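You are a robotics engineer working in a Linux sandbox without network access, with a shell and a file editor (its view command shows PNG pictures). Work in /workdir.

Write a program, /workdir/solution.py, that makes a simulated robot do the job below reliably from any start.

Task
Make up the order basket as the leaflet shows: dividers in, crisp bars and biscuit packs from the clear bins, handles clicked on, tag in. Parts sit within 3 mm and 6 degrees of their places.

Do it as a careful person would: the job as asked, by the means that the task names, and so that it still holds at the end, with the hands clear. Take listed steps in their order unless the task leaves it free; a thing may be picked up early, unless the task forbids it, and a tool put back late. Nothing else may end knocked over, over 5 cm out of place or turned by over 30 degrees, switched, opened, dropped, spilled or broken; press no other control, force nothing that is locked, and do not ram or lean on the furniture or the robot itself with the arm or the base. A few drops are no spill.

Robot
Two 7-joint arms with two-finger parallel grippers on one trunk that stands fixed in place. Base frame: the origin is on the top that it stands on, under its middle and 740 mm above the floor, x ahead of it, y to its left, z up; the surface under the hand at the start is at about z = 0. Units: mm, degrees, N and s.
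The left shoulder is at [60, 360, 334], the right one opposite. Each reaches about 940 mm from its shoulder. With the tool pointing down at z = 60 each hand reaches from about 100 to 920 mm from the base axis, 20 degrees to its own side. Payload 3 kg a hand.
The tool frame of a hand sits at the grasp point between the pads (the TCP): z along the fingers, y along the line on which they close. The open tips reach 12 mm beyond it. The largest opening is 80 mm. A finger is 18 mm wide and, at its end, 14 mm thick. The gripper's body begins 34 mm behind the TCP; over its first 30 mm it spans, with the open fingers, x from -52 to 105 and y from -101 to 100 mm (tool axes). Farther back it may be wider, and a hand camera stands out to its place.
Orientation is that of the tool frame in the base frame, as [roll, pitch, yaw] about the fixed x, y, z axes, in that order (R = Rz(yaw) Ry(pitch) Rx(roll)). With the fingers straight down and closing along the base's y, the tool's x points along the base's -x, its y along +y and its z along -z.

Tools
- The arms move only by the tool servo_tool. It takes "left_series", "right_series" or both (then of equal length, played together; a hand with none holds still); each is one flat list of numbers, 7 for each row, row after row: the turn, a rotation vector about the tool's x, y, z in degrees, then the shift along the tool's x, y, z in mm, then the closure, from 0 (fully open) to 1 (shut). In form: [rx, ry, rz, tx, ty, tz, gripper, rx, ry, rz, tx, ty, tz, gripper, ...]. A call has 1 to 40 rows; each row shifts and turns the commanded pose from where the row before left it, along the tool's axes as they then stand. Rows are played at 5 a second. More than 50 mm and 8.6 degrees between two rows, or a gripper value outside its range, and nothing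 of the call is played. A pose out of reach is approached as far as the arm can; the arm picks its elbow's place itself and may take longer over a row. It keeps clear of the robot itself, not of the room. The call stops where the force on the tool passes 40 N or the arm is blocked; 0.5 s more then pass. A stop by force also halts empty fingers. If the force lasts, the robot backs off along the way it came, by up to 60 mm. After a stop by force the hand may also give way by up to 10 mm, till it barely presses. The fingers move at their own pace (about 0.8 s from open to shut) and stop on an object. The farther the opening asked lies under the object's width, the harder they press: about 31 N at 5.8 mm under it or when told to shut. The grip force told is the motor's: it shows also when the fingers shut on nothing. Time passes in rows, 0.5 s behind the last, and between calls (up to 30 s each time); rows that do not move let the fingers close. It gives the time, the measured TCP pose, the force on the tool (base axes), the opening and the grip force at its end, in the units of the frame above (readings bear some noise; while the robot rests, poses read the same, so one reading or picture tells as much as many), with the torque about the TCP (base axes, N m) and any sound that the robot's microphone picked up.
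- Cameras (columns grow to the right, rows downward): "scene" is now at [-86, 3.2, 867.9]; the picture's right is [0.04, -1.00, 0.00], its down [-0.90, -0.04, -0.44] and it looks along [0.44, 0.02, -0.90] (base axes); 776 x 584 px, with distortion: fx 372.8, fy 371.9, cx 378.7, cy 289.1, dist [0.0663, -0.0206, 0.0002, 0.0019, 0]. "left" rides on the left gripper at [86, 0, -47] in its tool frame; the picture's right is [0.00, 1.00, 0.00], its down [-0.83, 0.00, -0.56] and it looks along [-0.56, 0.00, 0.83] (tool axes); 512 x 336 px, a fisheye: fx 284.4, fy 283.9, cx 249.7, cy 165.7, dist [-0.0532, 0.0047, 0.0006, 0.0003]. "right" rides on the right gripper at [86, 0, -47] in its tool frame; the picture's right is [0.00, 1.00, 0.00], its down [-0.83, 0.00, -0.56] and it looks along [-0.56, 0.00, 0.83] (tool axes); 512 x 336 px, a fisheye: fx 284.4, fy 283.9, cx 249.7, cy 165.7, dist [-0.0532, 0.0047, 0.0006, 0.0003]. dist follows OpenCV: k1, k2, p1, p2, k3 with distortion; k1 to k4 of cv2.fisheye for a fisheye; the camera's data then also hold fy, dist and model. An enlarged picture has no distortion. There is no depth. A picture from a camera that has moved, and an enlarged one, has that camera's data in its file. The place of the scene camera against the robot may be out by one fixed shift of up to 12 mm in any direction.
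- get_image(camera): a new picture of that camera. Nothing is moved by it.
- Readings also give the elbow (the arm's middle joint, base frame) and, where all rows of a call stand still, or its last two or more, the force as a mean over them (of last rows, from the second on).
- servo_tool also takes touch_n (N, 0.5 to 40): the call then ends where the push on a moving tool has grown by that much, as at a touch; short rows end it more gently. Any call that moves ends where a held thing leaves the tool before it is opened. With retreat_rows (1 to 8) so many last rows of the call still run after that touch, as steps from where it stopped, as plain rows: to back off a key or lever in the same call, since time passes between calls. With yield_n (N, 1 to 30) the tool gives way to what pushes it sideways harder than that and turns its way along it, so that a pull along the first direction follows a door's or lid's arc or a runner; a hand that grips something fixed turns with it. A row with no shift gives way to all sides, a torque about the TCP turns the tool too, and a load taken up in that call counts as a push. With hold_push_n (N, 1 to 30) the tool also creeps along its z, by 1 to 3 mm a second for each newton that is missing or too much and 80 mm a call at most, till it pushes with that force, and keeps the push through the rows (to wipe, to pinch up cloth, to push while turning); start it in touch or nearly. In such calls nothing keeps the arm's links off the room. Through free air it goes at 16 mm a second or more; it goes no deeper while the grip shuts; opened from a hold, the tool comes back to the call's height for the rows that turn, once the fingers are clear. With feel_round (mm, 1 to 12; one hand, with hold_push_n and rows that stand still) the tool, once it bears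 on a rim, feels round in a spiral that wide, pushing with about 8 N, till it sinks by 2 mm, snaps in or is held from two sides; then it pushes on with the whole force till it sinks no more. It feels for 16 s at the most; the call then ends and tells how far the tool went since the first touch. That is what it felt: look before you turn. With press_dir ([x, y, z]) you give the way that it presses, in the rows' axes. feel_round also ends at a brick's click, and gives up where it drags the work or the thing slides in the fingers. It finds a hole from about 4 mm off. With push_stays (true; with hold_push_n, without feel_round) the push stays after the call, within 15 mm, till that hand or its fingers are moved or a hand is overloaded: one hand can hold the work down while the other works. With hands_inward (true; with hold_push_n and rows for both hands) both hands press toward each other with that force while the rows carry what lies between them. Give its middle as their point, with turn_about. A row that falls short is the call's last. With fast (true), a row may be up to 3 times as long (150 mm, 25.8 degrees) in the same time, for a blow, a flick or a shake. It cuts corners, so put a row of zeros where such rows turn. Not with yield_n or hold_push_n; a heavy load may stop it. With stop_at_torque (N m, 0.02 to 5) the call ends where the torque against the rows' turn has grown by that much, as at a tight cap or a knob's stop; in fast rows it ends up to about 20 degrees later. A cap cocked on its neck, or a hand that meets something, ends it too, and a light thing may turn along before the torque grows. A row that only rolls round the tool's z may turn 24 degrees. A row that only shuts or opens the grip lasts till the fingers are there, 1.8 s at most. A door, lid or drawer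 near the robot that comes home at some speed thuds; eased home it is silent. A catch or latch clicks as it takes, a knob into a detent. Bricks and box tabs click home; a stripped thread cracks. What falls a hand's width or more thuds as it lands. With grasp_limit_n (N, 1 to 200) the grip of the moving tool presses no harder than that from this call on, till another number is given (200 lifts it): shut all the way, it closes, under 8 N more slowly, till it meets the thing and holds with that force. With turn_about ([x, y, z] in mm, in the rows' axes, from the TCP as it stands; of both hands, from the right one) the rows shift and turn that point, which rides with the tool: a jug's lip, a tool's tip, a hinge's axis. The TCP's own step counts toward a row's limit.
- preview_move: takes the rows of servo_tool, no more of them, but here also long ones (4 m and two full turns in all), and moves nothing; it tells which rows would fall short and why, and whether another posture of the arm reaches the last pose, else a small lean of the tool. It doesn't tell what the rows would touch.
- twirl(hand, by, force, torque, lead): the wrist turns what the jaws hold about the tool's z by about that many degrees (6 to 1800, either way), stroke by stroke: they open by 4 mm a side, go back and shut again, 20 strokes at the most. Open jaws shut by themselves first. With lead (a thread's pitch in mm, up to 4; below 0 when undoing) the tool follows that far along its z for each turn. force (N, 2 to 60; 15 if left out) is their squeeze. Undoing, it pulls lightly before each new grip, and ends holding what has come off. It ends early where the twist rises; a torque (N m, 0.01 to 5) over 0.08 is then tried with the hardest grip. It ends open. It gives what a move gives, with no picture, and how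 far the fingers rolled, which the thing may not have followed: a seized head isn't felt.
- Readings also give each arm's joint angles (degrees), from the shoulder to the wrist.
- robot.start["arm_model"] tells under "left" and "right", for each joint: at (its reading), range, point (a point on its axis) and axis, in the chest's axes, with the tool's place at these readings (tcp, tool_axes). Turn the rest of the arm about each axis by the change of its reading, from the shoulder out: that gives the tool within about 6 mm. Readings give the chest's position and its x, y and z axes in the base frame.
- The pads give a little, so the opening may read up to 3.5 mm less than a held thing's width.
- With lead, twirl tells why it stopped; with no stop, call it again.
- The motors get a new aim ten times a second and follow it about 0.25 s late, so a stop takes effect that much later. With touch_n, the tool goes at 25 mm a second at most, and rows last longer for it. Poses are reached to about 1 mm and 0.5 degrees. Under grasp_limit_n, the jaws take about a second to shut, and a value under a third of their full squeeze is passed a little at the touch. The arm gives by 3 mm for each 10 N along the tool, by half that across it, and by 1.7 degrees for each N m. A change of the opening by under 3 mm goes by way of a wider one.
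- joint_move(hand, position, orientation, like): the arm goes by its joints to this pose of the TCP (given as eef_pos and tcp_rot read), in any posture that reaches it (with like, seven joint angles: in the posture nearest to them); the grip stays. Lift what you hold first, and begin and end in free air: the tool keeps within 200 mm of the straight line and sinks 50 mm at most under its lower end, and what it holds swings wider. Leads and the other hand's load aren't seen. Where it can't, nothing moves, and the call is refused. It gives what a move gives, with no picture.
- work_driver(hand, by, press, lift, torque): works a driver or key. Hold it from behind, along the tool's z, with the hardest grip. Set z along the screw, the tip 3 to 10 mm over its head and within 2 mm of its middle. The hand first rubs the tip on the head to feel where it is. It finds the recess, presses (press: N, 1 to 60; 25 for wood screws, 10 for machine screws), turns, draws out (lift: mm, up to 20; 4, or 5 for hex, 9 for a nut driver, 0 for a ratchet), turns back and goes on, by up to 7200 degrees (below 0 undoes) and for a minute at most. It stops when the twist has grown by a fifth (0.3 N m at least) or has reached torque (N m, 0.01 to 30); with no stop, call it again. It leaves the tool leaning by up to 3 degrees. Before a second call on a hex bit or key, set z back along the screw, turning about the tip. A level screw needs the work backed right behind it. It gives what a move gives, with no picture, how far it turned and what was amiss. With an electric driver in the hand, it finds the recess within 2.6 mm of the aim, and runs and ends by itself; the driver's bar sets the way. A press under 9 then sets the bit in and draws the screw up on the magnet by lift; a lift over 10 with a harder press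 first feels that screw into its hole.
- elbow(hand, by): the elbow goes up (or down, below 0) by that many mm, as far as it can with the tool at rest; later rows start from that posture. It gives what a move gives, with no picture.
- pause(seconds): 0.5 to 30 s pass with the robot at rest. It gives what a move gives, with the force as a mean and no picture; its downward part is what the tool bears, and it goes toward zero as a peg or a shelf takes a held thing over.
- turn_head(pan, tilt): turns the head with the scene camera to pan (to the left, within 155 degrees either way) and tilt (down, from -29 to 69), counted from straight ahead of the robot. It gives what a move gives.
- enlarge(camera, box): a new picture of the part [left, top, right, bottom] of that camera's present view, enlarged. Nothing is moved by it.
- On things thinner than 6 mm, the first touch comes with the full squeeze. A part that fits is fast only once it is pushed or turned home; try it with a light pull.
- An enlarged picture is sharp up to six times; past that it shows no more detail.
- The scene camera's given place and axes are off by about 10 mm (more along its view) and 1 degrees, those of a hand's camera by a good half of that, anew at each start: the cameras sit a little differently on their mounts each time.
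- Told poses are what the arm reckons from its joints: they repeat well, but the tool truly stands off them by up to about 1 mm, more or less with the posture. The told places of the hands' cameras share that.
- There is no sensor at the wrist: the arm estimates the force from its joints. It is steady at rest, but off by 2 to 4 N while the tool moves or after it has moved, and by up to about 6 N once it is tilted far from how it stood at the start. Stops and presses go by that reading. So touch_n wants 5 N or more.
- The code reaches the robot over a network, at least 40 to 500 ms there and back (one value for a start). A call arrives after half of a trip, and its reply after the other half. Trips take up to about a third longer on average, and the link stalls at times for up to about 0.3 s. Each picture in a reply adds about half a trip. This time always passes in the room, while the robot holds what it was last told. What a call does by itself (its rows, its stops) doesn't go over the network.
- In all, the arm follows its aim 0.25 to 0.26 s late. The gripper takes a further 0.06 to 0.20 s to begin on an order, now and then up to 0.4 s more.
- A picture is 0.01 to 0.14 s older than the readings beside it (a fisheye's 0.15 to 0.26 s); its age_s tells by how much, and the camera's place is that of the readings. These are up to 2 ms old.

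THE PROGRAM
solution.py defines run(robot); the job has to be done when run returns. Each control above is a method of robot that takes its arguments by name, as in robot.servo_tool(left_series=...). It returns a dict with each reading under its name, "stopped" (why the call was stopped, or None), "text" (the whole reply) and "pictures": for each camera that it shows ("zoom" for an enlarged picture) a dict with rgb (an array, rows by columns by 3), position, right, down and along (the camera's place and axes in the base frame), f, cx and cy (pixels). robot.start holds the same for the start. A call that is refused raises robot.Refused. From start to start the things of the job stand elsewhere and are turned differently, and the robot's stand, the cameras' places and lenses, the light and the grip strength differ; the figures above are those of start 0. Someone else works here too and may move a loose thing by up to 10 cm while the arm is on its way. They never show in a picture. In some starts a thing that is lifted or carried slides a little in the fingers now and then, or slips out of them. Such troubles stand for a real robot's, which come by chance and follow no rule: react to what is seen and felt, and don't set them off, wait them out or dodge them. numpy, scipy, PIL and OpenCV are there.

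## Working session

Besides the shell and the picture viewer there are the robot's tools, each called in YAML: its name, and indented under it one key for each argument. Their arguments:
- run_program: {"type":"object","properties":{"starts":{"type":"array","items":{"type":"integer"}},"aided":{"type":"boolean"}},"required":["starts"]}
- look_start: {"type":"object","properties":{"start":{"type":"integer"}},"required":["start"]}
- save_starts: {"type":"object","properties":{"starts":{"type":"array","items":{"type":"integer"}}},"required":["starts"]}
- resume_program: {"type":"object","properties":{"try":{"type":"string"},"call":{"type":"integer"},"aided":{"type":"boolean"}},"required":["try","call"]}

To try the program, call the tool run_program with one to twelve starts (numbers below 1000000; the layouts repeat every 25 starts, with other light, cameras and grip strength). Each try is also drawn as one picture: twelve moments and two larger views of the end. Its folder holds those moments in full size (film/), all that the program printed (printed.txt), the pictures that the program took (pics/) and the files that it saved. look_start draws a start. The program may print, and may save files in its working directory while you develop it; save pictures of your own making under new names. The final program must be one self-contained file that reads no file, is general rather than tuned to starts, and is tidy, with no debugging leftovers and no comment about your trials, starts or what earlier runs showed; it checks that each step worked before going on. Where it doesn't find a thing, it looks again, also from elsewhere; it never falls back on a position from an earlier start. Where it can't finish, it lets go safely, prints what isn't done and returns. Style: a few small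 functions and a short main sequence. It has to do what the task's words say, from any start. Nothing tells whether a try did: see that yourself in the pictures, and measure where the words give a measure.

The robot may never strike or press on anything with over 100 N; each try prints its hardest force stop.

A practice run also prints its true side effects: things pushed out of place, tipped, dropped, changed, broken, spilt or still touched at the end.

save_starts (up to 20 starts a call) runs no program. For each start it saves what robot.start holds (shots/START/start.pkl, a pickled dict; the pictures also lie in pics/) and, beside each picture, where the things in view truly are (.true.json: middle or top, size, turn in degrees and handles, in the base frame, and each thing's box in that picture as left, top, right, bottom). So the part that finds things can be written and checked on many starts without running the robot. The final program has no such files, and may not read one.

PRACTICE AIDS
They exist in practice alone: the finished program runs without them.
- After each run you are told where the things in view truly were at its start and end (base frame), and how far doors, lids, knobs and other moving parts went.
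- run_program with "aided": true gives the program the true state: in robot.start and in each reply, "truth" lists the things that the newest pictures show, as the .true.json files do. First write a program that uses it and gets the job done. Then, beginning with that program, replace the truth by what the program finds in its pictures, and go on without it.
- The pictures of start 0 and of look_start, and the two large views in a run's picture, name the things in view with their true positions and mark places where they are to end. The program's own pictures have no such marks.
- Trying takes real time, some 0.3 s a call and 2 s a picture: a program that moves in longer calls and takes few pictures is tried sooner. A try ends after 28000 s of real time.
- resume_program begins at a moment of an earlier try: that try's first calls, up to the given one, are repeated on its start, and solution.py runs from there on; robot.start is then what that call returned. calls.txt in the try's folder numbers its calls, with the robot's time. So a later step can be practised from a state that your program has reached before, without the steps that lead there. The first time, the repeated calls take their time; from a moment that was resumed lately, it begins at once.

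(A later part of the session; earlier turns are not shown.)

run_program:
  starts: [9,13,16,20]
  aided: true

```text
start 9: the program ran to its end; ended at 79 s after 46 calls; force stops 0; side effects: none; picture: runs/013_start9/film.png
truly, at the start (base frame, mm): small order basket middle [344.0, -195.0, 39.0], turned -96.0 degrees; basket divider middle [494.0, -60.0, 46.0], turned -90.0 degrees; basket divider middle [492.0, -330.0, 46.0], turned -90.0 degrees; pick-up tag middle [493.0, -195.0, 34.0], turned -90.0 degrees; crisp bar middle [326.0, 243.0, 18.0], turned -93.0 degrees; crisp bar middle [96.0, -150.0, 14.0], turned 176.0 degrees; crisp bar middle [317.0, 129.0, 18.0], turned -93.0 degrees; crisp bar middle [312.0, 72.0, 18.0], turned -97.0 degrees; milk biscuit pack middle [329.0, -677.0, 15.0], turned 160.0 degrees; milk biscuit pack middle [553.0, -595.0, 15.0], turned 169.0 degrees; peach biscuit pack middle [355.0, -552.0, 19.0], turned -88.0 degrees; clip-on handle middle [511.0, 132.0, 53.0], turned -2.0 degrees; clip-on handle middle [464.0, -579.0, 53.0], turned -10.0 degrees; left handle holder middle [511.0, 132.0, 10.0], turned -92.0 degrees; leaflet middle [656.0, -230.0, 133.0], turned -87.0 degrees; divider holder middle [493.0, -195.0, 10.0], turned -90.0 degrees
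truly, at the end (base frame, mm): small order basket middle [344.0, -195.0, 39.0], turned -96.0 degrees; basket divider middle [494.0, -60.0, 46.0], turned -90.0 degrees; basket divider middle [492.0, -330.0, 46.0], turned -90.0 degrees; pick-up tag middle [493.0, -195.0, 34.0], turned -90.0 degrees; crisp bar middle [326.0, 243.0, 18.0], turned -93.0 degrees; crisp bar middle [96.0, -150.0, 14.0], turned 176.0 degrees; crisp bar middle [317.0, 129.0, 18.0], turned -93.0 degrees; crisp bar middle [312.0, 72.0, 18.0], turned -97.0 degrees; milk biscuit pack middle [329.0, -677.0, 15.0], turned 160.0 degrees; milk biscuit pack middle [553.0, -595.0, 15.0], turned 169.0 degrees; peach biscuit pack middle [109.0, -549.0, 15.0], turned -26.0 degrees; peach biscuit pack middle [355.0, -552.0, 19.0], turned -88.0 degrees; clip-on handle middle [511.0, 132.0, 53.0], turned -2.0 degrees; clip-on handle middle [464.0, -579.0, 53.0], turned -10.0 degrees; divider holder middle [493.0, -195.0, 10.0], turned -90.0 degrees; leaflet middle [656.0, -230.0, 133.0], turned -87.0 degrees
[34 t=56] right 4 views
[46 t=79] left 4 views
[46 t=79] end; cpu 1.6

start 13: the program ran to its end; ended at 75 s after 41 calls; force stops 0; side effects: none; picture: runs/013_start13/film.png
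truly, at the start (base frame, mm): small order basket middle [269.0, -394.0, 39.0], turned -107.0 degrees; basket divider middle [471.0, -264.0, 46.0], turned -87.0 degrees; basket divider middle [486.0, -534.0, 46.0], turned -87.0 degrees; pick-up tag middle [479.0, -399.0, 34.0], turned -87.0 degrees; crisp bar middle [320.0, 47.0, 18.0], turned -87.0 degrees; crisp bar middle [321.0, -10.0, 18.0], turned -90.0 degrees; crisp bar middle [115.0, -52.0, 14.0], turned -30.0 degrees; crisp bar middle [323.0, -124.0, 18.0], turned -91.0 degrees; milk biscuit pack middle [326.0, -662.0, 19.0], turned -128.0 degrees; milk biscuit pack middle [538.0, -751.0, 15.0], turned 136.0 degrees; peach biscuit pack middle [338.0, -854.0, 15.0], turned 60.0 degrees; clip-on handle middle [521.0, -25.0, 53.0], turned 7.0 degrees; clip-on handle middle [451.0, -727.0, 53.0], turned 1.0 degrees; left handle holder middle [521.0, -25.0, 10.0], turned -83.0 degrees; leaflet middle [646.0, -461.0, 133.0], turned -92.0 degrees; divider holder middle [479.0, -399.0, 10.0], turned -87.0 degrees
truly, at the end (base frame, mm): small order basket middle [269.0, -394.0, 39.0], turned -107.0 degrees; basket divider middle [471.0, -264.0, 46.0], turned -87.0 degrees; basket divider middle [486.0, -534.0, 46.0], turned -87.0 degrees; pick-up tag middle [479.0, -399.0, 34.0], turned -87.0 degrees; crisp bar middle [320.0, 47.0, 18.0], turned -87.0 degrees; crisp bar middle [321.0, -10.0, 18.0], turned -90.0 degrees; crisp bar middle [115.0, -52.0, 14.0], turned -30.0 degrees; crisp bar middle [323.0, -124.0, 18.0], turned -91.0 degrees; milk biscuit pack middle [326.0, -662.0, 19.0], turned -128.0 degrees; milk biscuit pack middle [538.0, -751.0, 15.0], turned 136.0 degrees; peach biscuit pack middle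 [338.0, -854.0, 15.0], turned 60.0 degrees; peach biscuit pack middle [74.0, -619.0, 15.0], turned -21.0 degrees; clip-on handle middle [521.0, -25.0, 53.0], turned 7.0 degrees; clip-on handle middle [451.0, -727.0, 53.0], turned 1.0 degrees; leaflet middle [673.0, 585.0, 133.0], turned -90.0 degrees; name board middle [475.0, 285.0, 44.0], turned -90.0 degrees
[36 t=64] right 4 views
Traceback (most recent call last):
  File "solution.py", line 371, in travel
    reply = self.robot.joint_move(hand=self.side, position=self.aim[:3, 3].tolist(),
  File "solution.py", line 640, in call
    r=f(**kw)
Refused: it found no way there; nothing moved

During handling of the above exception, another exception occurred:

Traceback (most recent call last):
  File "solution.py", line 657, in run
    try: _run(SPY)
         ~~~~^^^^^
  File "solution.py", line 625, in run
    arm.travel(f[0],[HIGH]+other.blocks(),T); job.look(arm.side,'calib'); n+=1
    ~~~~~~~~~~^^^^^^^^^^^^^^^^^^^^^^^^^^^^^^
  File "solution.py", line 375, in travel
    raise Trouble("the move was refused: %s" % refusal)
<run_path>.Trouble: the move was refused: it found no way there; nothing moved
Traceback (most recent call last):
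  File "solution.py", line 371, in travel
    reply = self.robot.joint_move(hand=self.side, position=self.aim[:3, 3].tolist(),
  File "solution.py", line 640, in call
    r=f(**kw)
Refused: it found no way there; nothing moved

During handling of the above exception, another exception occurred:

Traceback (most recent call last):
  File "solution.py", line 657, in run
    try: _run(SPY)
         ~~~~^^^^^
  File "solution.py", line 625, in run
    arm.travel(f[0],[HIGH]+other.blocks(),T); job.look(arm.side,'calib'); n+=1
    ~~~~~~~~~~^^^^^^^^^^^^^^^^^^^^^^^^^^^^^^
  File "solution.py", line 375, in travel
    raise Trouble("the move was refused: %s" % refusal)
<run_path>.Trouble: the move was refused: it found no way there; nothing moved

[41 t=75] end; cpu 1.4

start 16: the program ran to its end; ended at 83 s after 42 calls; force stops 0; side effects: none; picture: runs/013_start16/film.png
truly, at the start (base frame, mm): small order basket middle [279.0, -339.0, 39.0], turned -92.0 degrees; basket divider middle [471.0, -213.0, 46.0], turned -100.0 degrees; basket divider middle [424.0, -478.0, 46.0], turned -100.0 degrees; pick-up tag middle [448.0, -345.0, 34.0], turned -100.0 degrees; crisp bar middle [350.0, 152.0, 14.0], turned 80.0 degrees; crisp bar middle [265.0, 29.0, 18.0], turned -91.0 degrees; crisp bar middle [265.0, -28.0, 18.0], turned -88.0 degrees; crisp bar middle [37.0, -164.0, 14.0], turned 13.0 degrees; milk biscuit pack middle [64.0, -692.0, 15.0], turned 132.0 degrees; milk biscuit pack middle [288.0, -661.0, 19.0], turned -57.0 degrees; peach biscuit pack middle [5.0, -510.0, 15.0], turned -101.0 degrees; peach biscuit pack middle [256.0, -768.0, 19.0], turned -80.0 degrees; clip-on handle middle [494.0, -8.0, 53.0], turned -30.0 degrees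; clip-on handle middle [467.0, -712.0, 53.0], turned -27.0 degrees; left handle holder middle [494.0, -8.0, 10.0], turned -120.0 degrees; leaflet middle [624.0, -345.0, 133.0], turned -90.0 degrees
truly, at the end (base frame, mm): small order basket middle [279.0, -339.0, 39.0], turned -92.0 degrees; basket divider middle [471.0, -213.0, 46.0], turned -100.0 degrees; basket divider middle [424.0, -478.0, 46.0], turned -100.0 degrees; pick-up tag middle [448.0, -345.0, 34.0], turned -100.0 degrees; crisp bar middle [350.0, 152.0, 14.0], turned 80.0 degrees; crisp bar middle [265.0, 29.0, 18.0], turned -91.0 degrees; crisp bar middle [265.0, -28.0, 18.0], turned -88.0 degrees; crisp bar middle [37.0, -164.0, 14.0], turned 13.0 degrees; milk biscuit pack middle [64.0, -692.0, 15.0], turned 132.0 degrees; milk biscuit pack middle [288.0, -661.0, 19.0], turned -57.0 degrees; peach biscuit pack middle [5.0, -510.0, 15.0], turned -101.0 degrees; peach biscuit pack middle [256.0, -768.0, 19.0], turned -80.0 degrees; clip-on handle middle [494.0, -8.0, 53.0], turned -30.0 degrees; clip-on handle middle [467.0, -712.0, 53.0], turned -27.0 degrees; name board middle [425.0, 335.0, 44.0], turned -90.0 degrees; name board holder middle [425.0, 335.0, 10.0], turned -90.0 degrees
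[37 t=70] right 4 views
   [42 joint_move t=83] {'stopped': 'stopped (left hand): the arm was blocked', 'stopped (left hand)': 'the arm was blocked'}
Traceback (most recent call last):
  File "solution.py", line 657, in run
    try: _run(SPY)
         ~~~~^^^^^
  File "solution.py", line 625, in run
    arm.travel(f[0],[HIGH]+other.blocks(),T); job.look(arm.side,'calib'); n+=1
    ~~~~~~~~~~^^^^^^^^^^^^^^^^^^^^^^^^^^^^^^
  File "solution.py", line 377, in travel
    raise Trouble("the arm was stopped: %s" % reply["stopped"])
<run_path>.Trouble: the arm was stopped: stopped (left hand): the arm was blocked; the commanded pose is now the measured one
Traceback (most recent call last):
  File "solution.py", line 657, in run
    try: _run(SPY)
         ~~~~^^^^^
  File "solution.py", line 625, in run
    arm.travel(f[0],[HIGH]+other.blocks(),T); job.look(arm.side,'calib'); n+=1
    ~~~~~~~~~~^^^^^^^^^^^^^^^^^^^^^^^^^^^^^^
  File "solution.py", line 377, in travel
    raise Trouble("the arm was stopped: %s" % reply["stopped"])
<run_path>.Trouble: the arm was stopped: stopped (left hand): the arm was blocked; the commanded pose is now the measured one

[42 t=83] end; cpu 1.5

start 20: the program ran to its end; ended at 87 s after 46 calls; force stops 0; side effects: none; picture: runs/013_start20/film.png
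truly, at the start (base frame, mm): small order basket middle [322.0, -89.0, 39.0], turned -91.0 degrees; basket divider middle [458.0, 49.0, 46.0], turned -90.0 degrees; basket divider middle [457.0, -221.0, 46.0], turned -90.0 degrees; pick-up tag middle [457.0, -86.0, 34.0], turned -90.0 degrees; crisp bar middle [405.0, 400.0, 14.0], turned 87.0 degrees; crisp bar middle [315.0, 279.0, 18.0], turned -91.0 degrees; crisp bar middle [530.0, 192.0, 14.0], turned -12.0 degrees; crisp bar middle [172.0, 112.0, 14.0], turned -167.0 degrees; milk biscuit pack middle [241.0, -390.0, 19.0], turned -83.0 degrees; milk biscuit pack middle [117.0, -171.0, 15.0], turned 44.0 degrees; peach biscuit pack middle [530.0, -292.0, 15.0], turned 11.0 degrees; peach biscuit pack middle [554.0, -408.0, 15.0], turned 6.0 degrees; clip-on handle middle [456.0, 240.0, 53.0], turned -2.0 degrees; clip-on handle middle [441.0, -470.0, 53.0], turned 0.0 degrees; left handle holder middle [456.0, 240.0, 10.0], turned -92.0 degrees; leaflet middle [674.0, -95.0, 133.0], turned -90.0 degrees
truly, at the end (base frame, mm): small order basket middle [322.0, -89.0, 39.0], turned -91.0 degrees; basket divider middle [458.0, 49.0, 46.0], turned -90.0 degrees; basket divider middle [457.0, -221.0, 46.0], turned -90.0 degrees; pick-up tag middle [457.0, -86.0, 34.0], turned -90.0 degrees; crisp bar middle [405.0, 400.0, 14.0], turned 87.0 degrees; crisp bar middle [315.0, 279.0, 18.0], turned -91.0 degrees; crisp bar middle [530.0, 192.0, 14.0], turned -12.0 degrees; crisp bar middle [172.0, 112.0, 14.0], turned -167.0 degrees; milk biscuit pack middle [241.0, -390.0, 19.0], turned -83.0 degrees; milk biscuit pack middle [117.0, -171.0, 15.0], turned 44.0 degrees; peach biscuit pack middle [530.0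, -292.0, 15.0], turned 11.0 degrees; peach biscuit pack middle [554.0, -408.0, 15.0], turned 6.0 degrees; clip-on handle middle [456.0, 240.0, 53.0], turned -2.0 degrees; clip-on handle middle [441.0, -470.0, 53.0], turned 0.0 degrees; divider holder middle [457.0, -86.0, 10.0], turned -90.0 degrees; leaflet middle [674.0, -95.0, 133.0], turned -90.0 degrees
[33 t=61] right 4 views
[46 t=86] left 4 views
[46 t=86] end; cpu 1.8
```

```bash
cd /workdir; ls; ls src devsrc runs; cat build.py; cat src/0_head.py src/1_things.py
```

```text
an.py
build.py
dev.py
devsrc
e1.py
e2.py
e3.py
e4.py
e5.py
fit0.npy
fit1.py
fit2.pkl
fit2.py
gaps.py
logs.py
m.py
ov.py
pics
plan_test.py
runs
shots
solution.py
src
start0
t1.py
t2.py
t3.py
truthlib.py
v
devsrc:
aided1.py
exp2.py
exp3.py
spy.py

runs:
002_start1
004_start0
005_start0
006_start0
007_start0
008_start0
009_start0
010_start0
011_start7
012_start7
013_start13
013_start16
013_start20
013_start9

src:
0_head.py
1_things.py
3_arm.py
4_move.py
5_plan.py
import sys
open('/workdir/solution.py','w').write(''.join(open('/workdir/'+f).read() for f in sys.argv[1:]))
"""Makes up the pick-up order basket: dividers, crisp bars, biscuit packs, handles, tag.

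Lengths are in mm and angles in degrees; poses are 4 x 4 matrices. A thing's own frame lies under
its middle, with x along its length and z up.
"""
from dataclasses import dataclass
from functools import lru_cache
from itertools import product

import cv2
import numpy as np
from numpy.linalg import inv, norm
from scipy.ndimage import map_coordinates, maximum_filter
from scipy.optimize import least_squares
from scipy.spatial import ConvexHull
from scipy.spatial.transform import Rotation


class Trouble(Exception):
    """A step did not work out."""


# ---------------------------------------------------------------------------------- geometry

def frame(x=0.0, y=0.0, z=0.0, yaw=0.0, pitch=0.0, roll=0.0):
    angles = np.radians([yaw, pitch, roll])
    (cy, cp, cr), (sy, sp, sr) = np.cos(angles).tolist(), np.sin(angles).tolist()
    return np.array([[cy * cp, cy * sp * sr - sy * cr, cy * sp * cr + sy * sr, x],
                     [sy * cp, sy * sp * sr + cy * cr, sy * sp * cr - cy * sr, y],
                     [-sp, cp * sr, cp * cr, z],
                     [0, 0, 0, 1]])


def carry(pose, points):
    """The points of a frame, as seen from outside it. Both may be stacks."""
    return points @ np.swapaxes(pose[..., :3, :3], -1, -2) + pose[..., None, :3, 3]


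def raised(pose, by):
    return frame(z=by) @ pose


def heading(pose):
    return np.degrees(np.arctan2(pose[1, 0], pose[0, 0]))


def gap(a, b):
    return norm(a[:3, 3] - b[:3, 3])


def turn_between(a, b):
    return Rotation.from_matrix(a[:3, :3].T @ b[:3, :3]).as_rotvec(degrees=True)


def block(pose, half, rounding=0.0):
    """An obstacle: a box about the pose's origin, grown by the rounding."""
    return np.r_[inv(pose)[:3].ravel(), half, rounding]


def clearance(centres, radii, blocks):
    """The least distance, up to 50, between balls (..., n, 3) and blocks; below 0 they overlap."""
    def distances(points, blocks):
        into = blocks[:, :12].reshape(-1, 3, 4)
        out = np.abs(into[..., :3] @ points.T + into[..., 3:]) - blocks[:, 12:15, None]
        return norm(np.maximum(out, 0), axis=1) + np.minimum(out.max(1), 0) - blocks[:, 15:]

    blocks, middles = np.array(blocks), centres.mean(-2, keepdims=True)
    span = (norm(centres - middles, axis=-1) + radii).max()
    near = blocks[distances(middles.reshape(-1, 3), blocks).min(1) < span + 50]
    least = distances(centres.reshape(-1, 3), near).min(0, initial=500).reshape(centres.shape[:-1])
    return np.minimum((least - radii).min(-1), 50)


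# ------------------------------------------------------------------------ the things of the job

@dataclass
class Kind:
    count: int
    solids: list                # boxes in its own frame: (middle, half size)
    width: float = 0.0          # between the pads
    grip_z: float = 0.0         # height of the grasp point
    offsets: tuple = ((0, 0),)  # grasp points along its length, each with its cost
    stands: bool = False        # it stands in a holder and is put into a slot


def slab(length, width, bottom, top, x=0.0, y=0.0):
    return (x, y, (bottom + top) / 2), (length / 2, width / 2, (top - bottom) / 2)


FLOOR, RIM, SOCKET_TOP, HOLDER_FLOOR = 4.0, 66.0, 78.0, 8.0
SOCKETS = list(product((-56, 56), (-81, 81)))
PACKS = ("milk", "peach")
PACK = [slab(56, 47, 0, 30), slab(73, 47, 14, 16)]
KINDS = {
    "basket": Kind(1, [slab(372, 16, 0, RIM, y=y) for y in (-80, 80)]
                   + [slab(15, 176, 0, RIM, x=x) for x in (-178.5, 178.5)]
                   + [slab(15.2, 15.2, RIM, SOCKET_TOP, x, y) for x, y in SOCKETS]
                   + [slab(73, 11.2, RIM, SOCKET_TOP, y=81)]),
    "divider": Kind(2, [slab(142, 4, 0, 56), slab(40, 4, 56, 76)], 4, 62, ((0, 0), (8, 1), (-8, 1)), True),
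    "bar": Kind(4, [slab(104, 30, 0, 28), slab(125, 32, 13, 15)], 30, 26,
                ((0, 0), (15, 0.4), (-15, 0.4), (33, 0.9), (-33, 0.9))),
    "milk": Kind(2, PACK, 47, 27),
    "peach": Kind(2, PACK, 47, 27),
    "handle": Kind(2, [slab(172, 10, 80, 90)] + [slab(10, 10, 0, 80, x) for x in (-81, 81)],
                   10, 87, ((16, 0), (0, 2)), True),
    "tag": Kind(1, [slab(66, 4, 0, 52)], 4, 47, ((6, 0), (0, 0.5), (12, 0.5)), True),
}

# The leaflet's steps: each part's place in the basket, whose y points to the tag's pocket.
ORDER = ([("divider", frame(x, 0, FLOOR, 90)) for x in (-79, 79)]
         + [("bar", frame(x, 0, FLOOR, 90)) for x in (-56.25, 56.25, -18.75, 18.75)]
         + [("milk", frame(-126, y, FLOOR)) for y in (34, -34)]
         + [("peach", frame(126, y, FLOOR)) for y in (34, -34)]
         + [("handle", frame(x, 0, RIM, 90)) for x in (-56, 56)]
         + [("tag", frame(0, 81, RIM))])

LEAFLET_LEAN = 27.0


@dataclass(eq=False)
class Thing:
    kind: str
    pose: np.ndarray

    def blocks(self):
        if self.kind == "leaflet":
            return [block(self.pose @ frame(roll=-LEAFLET_LEAN) @ frame(0, 30, 148.5), (210, 30, 148.5))]
        if self.kind == "post":
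            return [block(self.pose @ frame(z=105), (15, 15, 105))]
        return [block(self.pose @ frame(*middle), half) for middle, half in KINDS[self.kind].solids]
```

```bash
cd /workdir; cat src/3_arm.py src/4_move.py
```

```text
# --------------------------------------------------------------------------------------- arms

DOWN = frame(roll=180)
FULL_OPENING = 80.0
CAMERA = frame(86, 0, -47, pitch=-34) @ frame(yaw=90)      # in the tool's frame; z along the view
MAST = [block(frame(z=55), (0, 0, 55), 58), block(frame(-55, 0, 480, pitch=-7), (0, 0, 420), 40)]
TABLE = block(frame(z=-500), (3000, 3000, 500))
COLUMNS = {side: [block(frame(60, y, 167), (0, 0, 167), 68), block(frame(60, y, 334), (0, 0, 0), 112),
                  block(frame(15, y, 10), (85, 60, 10), 35)] for side, y in (("left", 360), ("right", -360))}
FIXED = MAST + [TABLE] + COLUMNS["left"] + COLUMNS["right"]
TRAVEL_HEIGHT = 200.0
SKY_FLOOR = block(frame(z=-350), (3000, 3000, 500))


def balls(radius, xs, ys, zs):
    return [(*centre, radius) for centre in product(xs, ys, zs)]


PALM = np.array(balls(10, (-8, 8), np.linspace(-91, 91, 24), (-44,))
                + balls(21, (0,), np.linspace(-81, 81, 10), (-64, -92))
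                + balls(32, (0,), (-50, 0, 50), (-92,)) + balls(20, (0,), (-80, 72), (-130,))
                + balls(6, (-46, -36), (-11, 0, 11), (-49, -63, -77))
                + balls(19, (91,), (0,), (-65,)) + balls(10, (45,), (0,), (-84,))
                + balls(10, (62,), (0,), (-77,)) + balls(48, (0,), (0,), (-135, -165)))


@lru_cache(None)
def hand_balls(opening):
    """The hand as balls (x, y, z, radius) in the tool's frame."""
    fingers = [(x, side * (opening / 2 + out), z, radius) for side in (-1, 1) for x in (-5, 5)
               for out, z, radius in ((4, 8, 4), (10.5, 8, 4), (11, 0, 6), (14, -9, 6),
                                      (17, -18, 7), (19, -28, 7))]
    return np.vstack([PALM, fingers])


def load_balls(kind, in_hand):
    """A held part as balls in the tool's frame."""
    found = []
    for middle, half in KINDS[kind].solids:
        radius = min(half)
        axes = [np.linspace(radius - h, h - radius, int(h / 8) + 2) for h in half]
        found += [(*np.add(middle, p), radius) for p in set(product(*axes))]
    found = np.array(found)
    return np.c_[carry(in_hand, found[:, :3]), found[:, 3]]


def hand_clearance(poses, shape, blocks):
    return clearance(carry(np.asarray(poses), shape[:, :3]), shape[:, 3], blocks)


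class Linkage:
    """An arm's kinematics, and the search for postures and for ways between them."""

    LINK_RADII = np.array([70, 75, 85, 70, 65, 65, 72, 60, 58])

    def __init__(self, start, side):
        model = start["arm_model"][side]
        self.zero = np.array(model["at"])
        self.low, self.high = np.array(model["range"]).T
        self.points = np.array(model["point"]) + start["chest position"]
        self.axes = np.array(model["axis"]) / norm(model["axis"], axis=1)[:, None]
        self.twists = np.zeros((7, 1, 4, 4))
        self.twists[:, 0, :3, :3] = np.cross(np.eye(3), self.axes[:, None])
        self.twists[:, 0, :3, 3] = np.cross(self.points, self.axes)
        self.tool = told_pose(start, side)
        self.column = COLUMNS[side]
        self.others = MAST + [TABLE] + COLUMNS["left" if side == "right" else "right"]
        self.easy = np.array([0, 0, 0, 120, 0, 50, -20.0])
        spread = np.random.default_rng(0).uniform(-1, 1, (30, 7))
        self.seeds = self.easy + spread * [110, 40, 110, 45, 160, 60, 150]

    def chain(self, q):
        """For postures (n, 7): a point on each joint's axis, the axes and the tool's pose."""
        angles = np.radians(q - self.zero).T[..., None, None]
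        moved = np.eye(4) + np.sin(angles) * self.twists + (1 - np.cos(angles)) * (self.twists @ self.twists)
        for joint in range(1, 7):
            moved[joint] = moved[joint - 1] @ moved[joint]
        points = np.einsum("jnab,jb->nja", moved[..., :3, :3], self.points) + moved[..., :3, 3].swapaxes(0, 1)
        return points, np.einsum("jnab,jb->nja", moved[..., :3, :3], self.axes), moved[6] @ self.tool

    def links(self, q):
        """Balls along the arm from the shoulder to the wrist, and the tool's pose."""
        points, _, tool = self.chain(q)
        shoulder, elbow, wrist = points[:, 1], points[:, 3], points[:, 4]
        flange = tool[:, :3, 3] - 207 * tool[:, :3, 2]
        along = [shoulder + t * (points[:, 2] - shoulder) for t in (0.45, 0.8)]
        along += [elbow + t * (wrist - elbow) for t in (0, 0.28, 0.55, 0.8, 1)]
        return np.stack(along + [flange, flange - 45 * tool[:, :3, 2]], 1), tool

    def room_left(self, q, shape, blocks):
        """How far the arm with this hand keeps from the blocks and from its own column."""
        centres, tool = self.links(q)
        return np.minimum.reduce([
            clearance(centres, self.LINK_RADII, blocks + self.others),
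            clearance(centres[:, 5:], self.LINK_RADII[5:], self.column) + 15,
            hand_clearance(tool, shape, blocks + FIXED)])

    def solve(self, q, pose, steps, ease):
        """Postures near q that reach the pose, eased away from the joints' limits, and their miss."""
        for step in range(steps):
            points, axes, tool = self.chain(q)
            miss = np.c_[(pose[:3, 3] - tool[:, :3, 3]) / 250,
                         Rotation.from_matrix(pose[:3, :3] @ tool[:, :3, :3].swapaxes(1, 2)).as_rotvec()]
            jac = np.concatenate([np.cross(axes, tool[:, None, :3, 3] - points) / 250, axes], 2)
            weight = np.clip(np.minimum(q - self.low, self.high - q) / 10, 0.1, 1)[:, :, None]
            back = weight * jac @ inv(jac.swapaxes(1, 2) @ (weight * jac) + 3e-4 * np.eye(6))
            wish = (np.exp((self.low - q) / 10) - np.exp((q - self.high) / 10)
                    + (self.easy - q) * [6, 0, 6, 0, 6, 0, 1] / 1e4) * ease * (step < steps - 4)
            miss_left = miss - np.einsum("nji,nj->ni", jac, wish)
            change = np.degrees(wish + np.einsum("nji,ni->nj", back, miss_left))
            change /= np.maximum(1, np.abs(change).max(1) / 25)[:, None]
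            q = np.clip(q + change, self.low, self.high)
        return q, norm(miss, axis=1) * 250

    def posture(self, poses, blocks, now):
        """The best posture at the last of a row of poses that the arm can follow, with its cost."""
        flanges = np.array([pose[:3, 3] - 207 * pose[:3, 2] for pose in poses])
        if norm(flanges - self.points[0], axis=1).max() > 795:
            return None
        q, cost = np.vstack([now, self.seeds]), 0.0
        for index, pose in enumerate(poses):
            before = q
            q, miss = self.solve(q, pose, 9 if index else 32, 0.15 if index else 0.5)
            margin = np.minimum(q - self.low, self.high - q).min(1)
            cost = np.maximum(cost, np.maximum(0, 12 - margin) / 4 + np.maximum(0, 50 - q[:, 3]) / 15)
            good = (miss < 1.5) & (margin > 2.5) & (q[:, 5] < 125) & (q[:, 3] > 32)
            good &= (np.abs(q - before).max(1) < 40) | (index == 0)
            if good.any():
                good &= self.room_left(q, PALM[-2:], blocks) > 8
            q, cost = q[good], cost[good]
            if not len(q):
                return None
        cost += np.abs(q - self.easy) @ [0.5, 0, 2, 0, 4, 0, 0.5] / 400
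        best = np.argmin(cost + np.abs(q - now).max(1) / 200)
        return q[best], cost[best]

    def route(self, start, goal, shape, blocks):
        """Postures that lead from start to goal in clear straight moves of the joints."""
        def room(*stops):
            line = [np.linspace(a, b, 4 + int(np.abs(b - a).max() / 5)) for a, b in zip(stops, stops[1:])]
            return self.room_left(np.vstack(line), shape, blocks).min()

        def lifted(q, by):
            return self.solve(q[None], raised(self.chain(q[None])[2][0], by), 15, 0.2)[0][0]

        at_start, at_goal = self.room_left(np.array([start, goal]), shape, blocks)
        need = max(min(30, at_start - 4, at_goal - 4), min(at_start - 1, 0))
        ways = [[]] + [[lifted((start + goal) / 2, by)] for by in (80, 160, 260)]
        ways += [[lifted(start, by), lifted(goal, by)] for by in (80, 180)]
        rng = np.random.default_rng(0)
        for spread in np.linspace(5, 40, 120):
            shift = rng.normal(0, spread, 7) - [0, spread / 2, 0, spread, 0, 0, 0]
            ways.append([np.clip(start + t * (goal - start) + shift, self.low + 6, self.high - 6)
                         for t in (0.2, 0.8)])
        for way in ways:
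            if room(start, *way, goal) > need:
                return way + [goal]
        raise Trouble("no clear way for the arm")


def told_pose(reading, side):
    roll, pitch, yaw = reading[side + "_tcp_rot"]
    return frame(*reading[side + "_eef_pos"], yaw, pitch, roll)


LOOKOUTS = [np.array([swing, 0, 0, 100, 0, 112, 0.0]) for swing in (60, 15, -35, -90)]
PARKED = LOOKOUTS[-1]


class Arm:
    """One arm: its latest readings, what it holds and its moves."""

    def __init__(self, robot, side):
        self.robot, self.side = robot, side
        self.linkage = Linkage(robot.start, side)
        self.aim = told_pose(robot.start, side)
        self.asked_opening = FULL_OPENING
        self.held, self.in_hand = None, None
        self.mount = None
        self.note(robot.start)

    def note(self, reply):
        """Takes over the readings of a reply, and tells whether the move went to its end."""
        self.pose = told_pose(reply, self.side)
        self.joints = np.array(reply[self.side + "_joint angles"])
        self.opening = reply[self.side + "_opening"]
        self.force = np.array(reply[self.side + "_wrist_force"])
        self.reply = reply
        arrived = not reply["stopped"] and gap(self.pose, self.aim) < 5
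        if not arrived:
            self.aim = self.pose
        return arrived

    def play(self, rows, **options):
        closure = 1 - self.asked_opening / FULL_OPENING
        series = [float(value) for row in rows for value in (*row, closure)]
        return self.note(self.robot.servo_tool(**{self.side + "_series": series}, **options))

    def move(self, *poses, speed=150, **options):
        """Goes in straight lines through the poses; False if it was stopped on the way."""
        rows = []
        for pose in poses:
            turn, shift = turn_between(self.aim, pose), pose[:3, 3] - self.aim[:3, 3]
            count = int(max(norm(shift) / speed * 5, norm(turn) / 6)) + 1
            for index in range(count):
                axes = self.aim[:3, :3] @ Rotation.from_rotvec(turn * index / count, degrees=True).as_matrix()
                rows.append([*turn / count, *shift @ axes / count])
            self.aim = pose
        return self.play(rows, **options)

    def go(self, *poses, **options):
        if not self.move(*poses, **options):
            raise Trouble("the arm was stopped: %s" % (self.reply["stopped"] or "out of reach"))

    def grip(self, opening, **options):
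        self.asked_opening = min(opening, FULL_OPENING)
        self.play([np.zeros(6)], **options)

    def shape(self):
        hand = hand_balls(self.opening)
        return np.vstack([hand, load_balls(self.held.kind, self.in_hand)]) if self.held else hand

    def blocks(self):
        centres, tool = self.linkage.links(self.joints[None])
        hand = block(tool[0] @ frame(25, 0, -80), (80, 100, 95), 25)
        return [hand] + [block(frame(*centre), (0, 0, 0), radius + 25)
                         for centre, radius in zip(centres[0], Linkage.LINK_RADII)]

    def travel(self, posture, blocks, pose=None):
        """Goes by the joints to a posture, well above the things on the table."""
        stops = [self.joints] + self.linkage.route(self.joints, posture, self.shape(), blocks + [SKY_FLOOR])
        steps = np.vstack([np.linspace(a, b, int(np.abs(b - a)[:6].max() / 65) + 2)[1:]
                           for a, b in zip(stops, stops[1:])])
        poses = list(self.linkage.chain(steps)[2])
        poses[-1] = poses[-1] if pose is None else pose
        for step, self.aim in zip(steps, poses):
            angles = Rotation.from_matrix(self.aim[:3, :3]).as_euler("xyz", degrees=True)
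            try:
                reply = self.robot.joint_move(hand=self.side, position=self.aim[:3, 3].tolist(),
                                              orientation=angles.tolist(), like=step.tolist())
            except self.robot.Refused as refusal:
                self.aim = self.pose
                raise Trouble("the move was refused: %s" % refusal)
            if not self.note(reply):
                raise Trouble("the arm was stopped: %s" % reply["stopped"])

    def park(self, blocks):
        if np.abs(self.joints - PARKED).max() > 15:
            self.travel(PARKED, blocks)
```

```bash
cd /workdir; cat src/5_plan.py; cat devsrc/spy.py; cat devsrc/aided1.py
```

```text
# ----------------------------------------------------------------------------------- planning

@dataclass(eq=False)
class Hold:
    """How a part sits in the fingers."""
    grip: np.ndarray            # the tool in the part's frame, before it is pitched
    pitch: float
    width: float
    cost: float

    def tool(self, skew=0.0, roll=0.0):
        return self.grip @ frame(yaw=skew, roll=roll) @ frame(pitch=self.pitch)


@dataclass(eq=False)
class Way:
    """A way of the hand down and up again: its poses from the lowest one to the hover."""
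    poses: list
    opening: float
    cost: float


@dataclass
class Plan:
    arm: Arm
    thing: Thing
    hold: Hold
    pick: Way
    put: Way
    cost: float


def holds(kind):
    spec = KINDS[kind]
    grips = [(frame(x, 0, spec.grip_z), spec.width, cost) for x, cost in spec.offsets]
    if kind in PACKS:
        grips.append((frame(0, 0, spec.grip_z - 3, yaw=90), 73, 6))
    return [Hold(grip @ DOWN, pitch, width, cost + abs(pitch) / 15 + (pitch < 0))
            for grip, width, cost in grips for pitch in (0, 15, 30, 45, -15, -30)]


def between(poses, count):
    """The first pose and as many more on each straight piece of a way that does not turn."""
    return [poses[0]] + [a + (b - a) * t / count for a, b in zip(poses, poses[1:]) for t in range(1, count + 1)]


def way_up(pose, opening, rise, hanging, blocks):
    """The way straight up by the rise, then back along the tool till what hangs below can travel."""
    clear = raised(pose, rise)
    poses = [pose, clear, clear @ frame(z=max(TRAVEL_HEIGHT + hanging - clear[2, 3], 20) / clear[2, 2])]
    shape = hand_balls(opening)
    if hand_clearance(pose, shape, blocks + FIXED) > 2:
        room = hand_clearance(between(poses, 4), shape, blocks + FIXED).min()
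        if room > 2:
            return Way(poses, opening, max(0, 7 - room) / 3)


def way_to_pick(thing, hold, flip, skew, roll, blocks):
    across = np.radians(abs(skew))
    opening = round(min(FULL_OPENING, hold.width / np.cos(across) + 18 * np.tan(across) + 12 + abs(roll) / 3))
    return way_up(thing.pose @ frame(yaw=flip) @ hold.tool(skew, roll), opening, 35, hold.grip[2, 3], blocks)


def way_to_put(kind, hold, place, blocks):
    """Plates and handles go all the way in; bars and packs as deep as there is room for the hand."""
    opening, seated, fall = min(FULL_OPENING, hold.width + 8), place @ hold.tool(), 0
    if not KINDS[kind].stands:
        room = hand_clearance([raised(seated, by) for by in range(80)], hand_balls(opening), blocks)
        fall = np.flatnonzero(room < 2.5).max(initial=-1) + 1
    way = way_up(raised(seated, fall), opening, max(15, SOCKET_TOP + 15 - place[2, 3] - fall),
                 hold.grip[2, 3], blocks)
    if way:
        way.cost = fall / 12 + way.cost * KINDS[kind].stands
    return way


def plan_carry(arms, things, place, obstacles):
    """The best arm, thing, hold and ways to bring one of these like things to the place, or None.

    obstacles(thing) gives the blocks of everything else; arms maps each arm to the cost of using it.
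    """
    kind, blocks = things[0].kind, {thing: obstacles(thing) for thing in things}
    postures, picks, best = {}, {}, None

    def strain(arm, way, thing):
        if (arm, way) not in postures:
            postures[arm, way] = arm.linkage.posture(between(way.poses, 2), blocks[thing], arm.joints)
        return postures[arm, way][1] if postures[arm, way] else np.inf

    options = []
    for hold, turn in product(holds(kind), (0, 180)):
        put = way_to_put(kind, hold, place @ frame(yaw=turn), blocks[things[0]])
        skews = (0, 15, -15, 30, -30) if not KINDS[kind].stands and hold.width < 70 else (0,)
        rolls = (0,) if KINDS[kind].stands else (0, 10, -10, 20, -20)
        flips = (turn,) if kind == "tag" else (0, 180)
        options += [(hold.cost + put.cost + abs(skew) / 10 + abs(roll) / 8, put, (thing, hold, flip, skew, roll))
                    for thing, flip, skew, roll in product(things, flips, skews, rolls) if put]
    for cost, put, grasp in sorted(options, key=lambda option: option[0]):
        thing, hold = grasp[:2]
        if best and (cost > best.cost - 0.8 or len(postures) > 300):
            break
        if grasp not in picks:
            picks[grasp] = way_to_pick(*grasp, blocks[thing])
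        for arm, total in arms.items() if picks[grasp] else ():
            total += cost + picks[grasp].cost
            for way in (put, picks[grasp]):
                total += strain(arm, way, thing) if total < (best.cost if best else np.inf) else 0
            if total < (best.cost if best else np.inf):
                best = Plan(arm, thing, hold, picks[grasp], put, total)
    return best


import pickle as _pk, time as _time, traceback as _tb
class Spy:
    """development wrapper: counts calls, keeps truth and picture metadata"""
    def __init__(s, robot):
        s.r=robot; s.start=robot.start; s.Refused=robot.Refused; s.n=0; s.log=[]; s.truth=robot.start.get('truth'); s.tag=''; s.read=robot.start; s.extra={}
    def __getattr__(s,name):
        f=getattr(s.r,name)
        def call(**kw):
            s.n+=1
            r=f(**kw)
            if 'clock' in r: s.read=r
            if r.get('pictures'):
                s.truth=r.get('truth')
                for c,p in r['pictures'].items():
                    s.log.append(dict(n=s.n,name=c,cam=kw.get('camera'),tag=s.tag,pic={k:v for k,v in p.items() if k!='rgb'},truth=s.truth,read={k:v for k,v in s.read.items() if k not in('pictures','text','truth','arm_model')},extra=dict(s.extra)))
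            odd={k:(v.split('; the comm')[0].replace('the force on the tool changed by as much as was asked','TOUCH') if isinstance(v,str) else v) for k,v in r.items() if not k.startswith(('left_','right_','chest','head','left joints allow','right joints allow','stops so far')) and k not in('text','pictures','truth','clock') and v}
            if odd: print('   [%d %s t=%.0f] %s'%(s.n,name,s.read['clock'],str(odd)[:260]))
            return r
        return call
    def save(s): _pk.dump(s.log,open('log.pkl','wb'))
def say(*a):
    print('[%d t=%.0f]'%(SPY.n,SPY.read['clock']),*[np.round(x,1).tolist() if isinstance(x,(np.ndarray,float)) else x for x in a])
_run=run
def run(robot):
    global SPY
    SPY=Spy(robot)
    try: _run(SPY)
    except Exception: _tb.print_exc(); print(_tb.format_exc())
    finally: SPY.save(); say('end; cpu',_time.process_time())


class Job:
    def __init__(self, robot):
        self.robot = robot
        self.arms = [Arm(robot, "left"), Arm(robot, "right")]
        self.things, self.placed = [], []
        self.absorb()

    def absorb(self):
        for t in self.robot.truth or []:
            new = true_thing(t)
            if not new: continue
            if any(a.held and a.held.kind == new.kind and gap(a.pose @ a.in_hand, new.pose) < 60 for a in self.arms):
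                a=[a for a in self.arms if a.held][0]
                P=a.pose@a.in_hand; say('  in hand truth', t['centre'], t['yaw'], t['tilt'], 'model', carry(P,np.array([[0,0,KINDS[new.kind].solids and max(m[2]+h[2] for m,h in KINDS[new.kind].solids)/2]]))[0], heading(P))
                continue
            old = sorted([o for o in self.things if o.kind == new.kind and not any(a.held is o for a in self.arms)], key=lambda o: gap(o.pose, new.pose))
            full = len([o for o in self.things if o.kind == new.kind]) >= (KINDS[new.kind].count if new.kind in KINDS else 9)
            if old and (gap(old[0].pose, new.pose) < 25 or full):
                if gap(old[0].pose, new.pose) > 3: say('  moved', new.kind, old[0].pose[:3,3], new.pose[:3,3], t['tilt'])
                if abs((heading(new.pose)-heading(old[0].pose)+180)%360-180)>90: new.pose=new.pose@frame(yaw=180)
                old[0].pose = new.pose; old[0].tilt=t['tilt']; old[0].t=t
            else:
                self.things.append(new)

    def look(self, camera, tag):
        self.robot.tag = tag
        a=[a for a in self.arms if a.held]
        self.robot.extra = dict(things=[(t.kind,t.pose.copy()) for t in self.things], held=(a[0].held.kind,a[0].in_hand) if a else None)
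        self.robot.get_image(camera=camera); self.absorb()

    @property
    def basket(self):
        return next(t for t in self.things if t.kind == "basket")

    def obstacles(self, without=None):
        return [b for thing in self.things if thing is not without for b in thing.blocks()]

    def hover(self, arm, way, without):
        other = next(a for a in self.arms if a is not arm)
        other.park(self.obstacles(arm.held) + arm.blocks())
        found = arm.linkage.posture(between(way.poses, 2), self.obstacles(without), arm.joints)
        if not found: raise Trouble("no posture")
        arm.travel(found[0], self.obstacles(arm.held) + other.blocks(), way.poses[-1])
        say('  hover', arm.side, arm.joints, 'asked', found[0])

    def pick(self, plan):
        arm, thing = plan.arm, plan.thing
        arm.grip(plan.pick.opening)
        self.hover(arm, plan.pick, thing)
        before = thing.pose.copy()
        self.look(arm.side, 'pick '+thing.kind)
        if gap(before, thing.pose) > 6: raise Trouble('moved')
        low, clear, top = [thing.pose @ inv(before) @ p for p in plan.pick.poses]
        arm.go(clear)
        arm.go(low, speed=30, touch_n=8)
        say('  low err', arm.pose[:3,3]-low[:3,3], turn_between(low, arm.pose), arm.joints)
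        arm.grip(0, grasp_limit_n=200 if KINDS[thing.kind].stands else LIMIT)
        say('  shut', arm.opening, arm.reply[arm.side+'_finger_force'], arm.force)
        if arm.opening < plan.hold.width - 5 or arm.opening < 1:
            arm.grip(plan.pick.opening); arm.go(clear, top); raise Trouble('empty')
        flip = min((0,180), key=lambda f: norm(turn_between(thing.pose @ frame(yaw=f) @ plan.hold.tool(), low)))
        arm.held, arm.in_hand = thing, inv(plan.hold.tool())
        arm.go(clear, speed=60); arm.go(top)

    def put(self, plan, place):
        arm, thing = plan.arm, plan.thing
        before = self.basket.pose.copy()
        self.hover(arm, plan.put, thing)
        self.look(arm.side, 'put '+thing.kind)
        low, clear, top = [self.basket.pose @ inv(before) @ p for p in plan.put.poses]
        arm.go(clear)
        self.look(arm.side, 'putlow '+thing.kind)
        say('  clear err', arm.pose[:3,3]-clear[:3,3], turn_between(clear, arm.pose), arm.joints, arm.force)
        if KINDS[thing.kind].stands:
            arm.move(raised(low, -3), speed=30, touch_n=8)
            say('  touch', arm.pose[:3,3]-low[:3,3], arm.force, arm.opening)
            if thing.kind == 'handle':
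                for f in (15, 25, 35):
                    if arm.pose[2,3]-low[2,3] < 0.5: break
                    arm.move(raised(low, -10), speed=10, touch_n=f)
                    say('  push', f, arm.pose[:3,3]-low[:3,3], arm.force, arm.opening)
                z=arm.pose.copy()
                arm.move(raised(z, 6), speed=10, touch_n=7)
                say('  pull', arm.pose[:3,3]-low[:3,3], arm.force, arm.opening)
                arm.move(z, speed=10)
        else:
            arm.go(low, speed=30, touch_n=8)
            say('  low err', arm.pose[:3,3]-low[:3,3], turn_between(low, arm.pose), arm.joints)
        thing.pose = self.basket.pose @ place
        arm.held = None
        arm.grip(plan.put.opening)
        arm.go(clear, speed=60); arm.go(top)
        self.look(arm.side, 'check '+thing.kind)
        err = inv(self.basket.pose @ place) @ thing.pose
        say('  RESULT', thing.kind, err[:3,3], (heading(err)+90)%180-90, getattr(thing,'tilt',None))
        self.placed.append(thing)

LIMIT = 10
def run(robot):
    job = Job(robot)
    for arm, other in (job.arms, job.arms[::-1]):
        arm.park(job.obstacles() + other.blocks())
    job.look('scene', 'survey')
    say([t.kind for t in job.things])
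    last = None
    for kind, place in ORDER:
        for attempt in range(3):
            todo = [t for t in job.things if t.kind == kind and t not in job.placed]
            if not todo: say('none', kind); break
            plan = plan_carry({a: 0.7 * (a is not last) for a in job.arms}, todo, job.basket.pose @ place, job.obstacles)
            if not plan: say('no plan', kind); break
            last = plan.arm
            say(kind, plan.thing.pose[:2,3], plan.arm.side, 'cost', plan.cost, plan.hold.grip[0,3], plan.hold.pitch, plan.hold.width, plan.pick.opening, 'fall', plan.put.poses[0][2,3]-(place@plan.hold.tool())[2,3])
            try:
                job.pick(plan); job.put(plan, place); break
            except Trouble as t:
                say('TROUBLE', t)
                arm = plan.arm
                if arm.held and arm.opening > 1: return
                arm.held = None; arm.grip(40); arm.move(raised(arm.pose, max(5, 200-arm.pose[2,3])))
                job.look(arm.side, 'trouble'); arm.park(job.obstacles()); job.look('scene', 'trouble')
    last.park(job.obstacles())
    job.look('scene', 'end')
```

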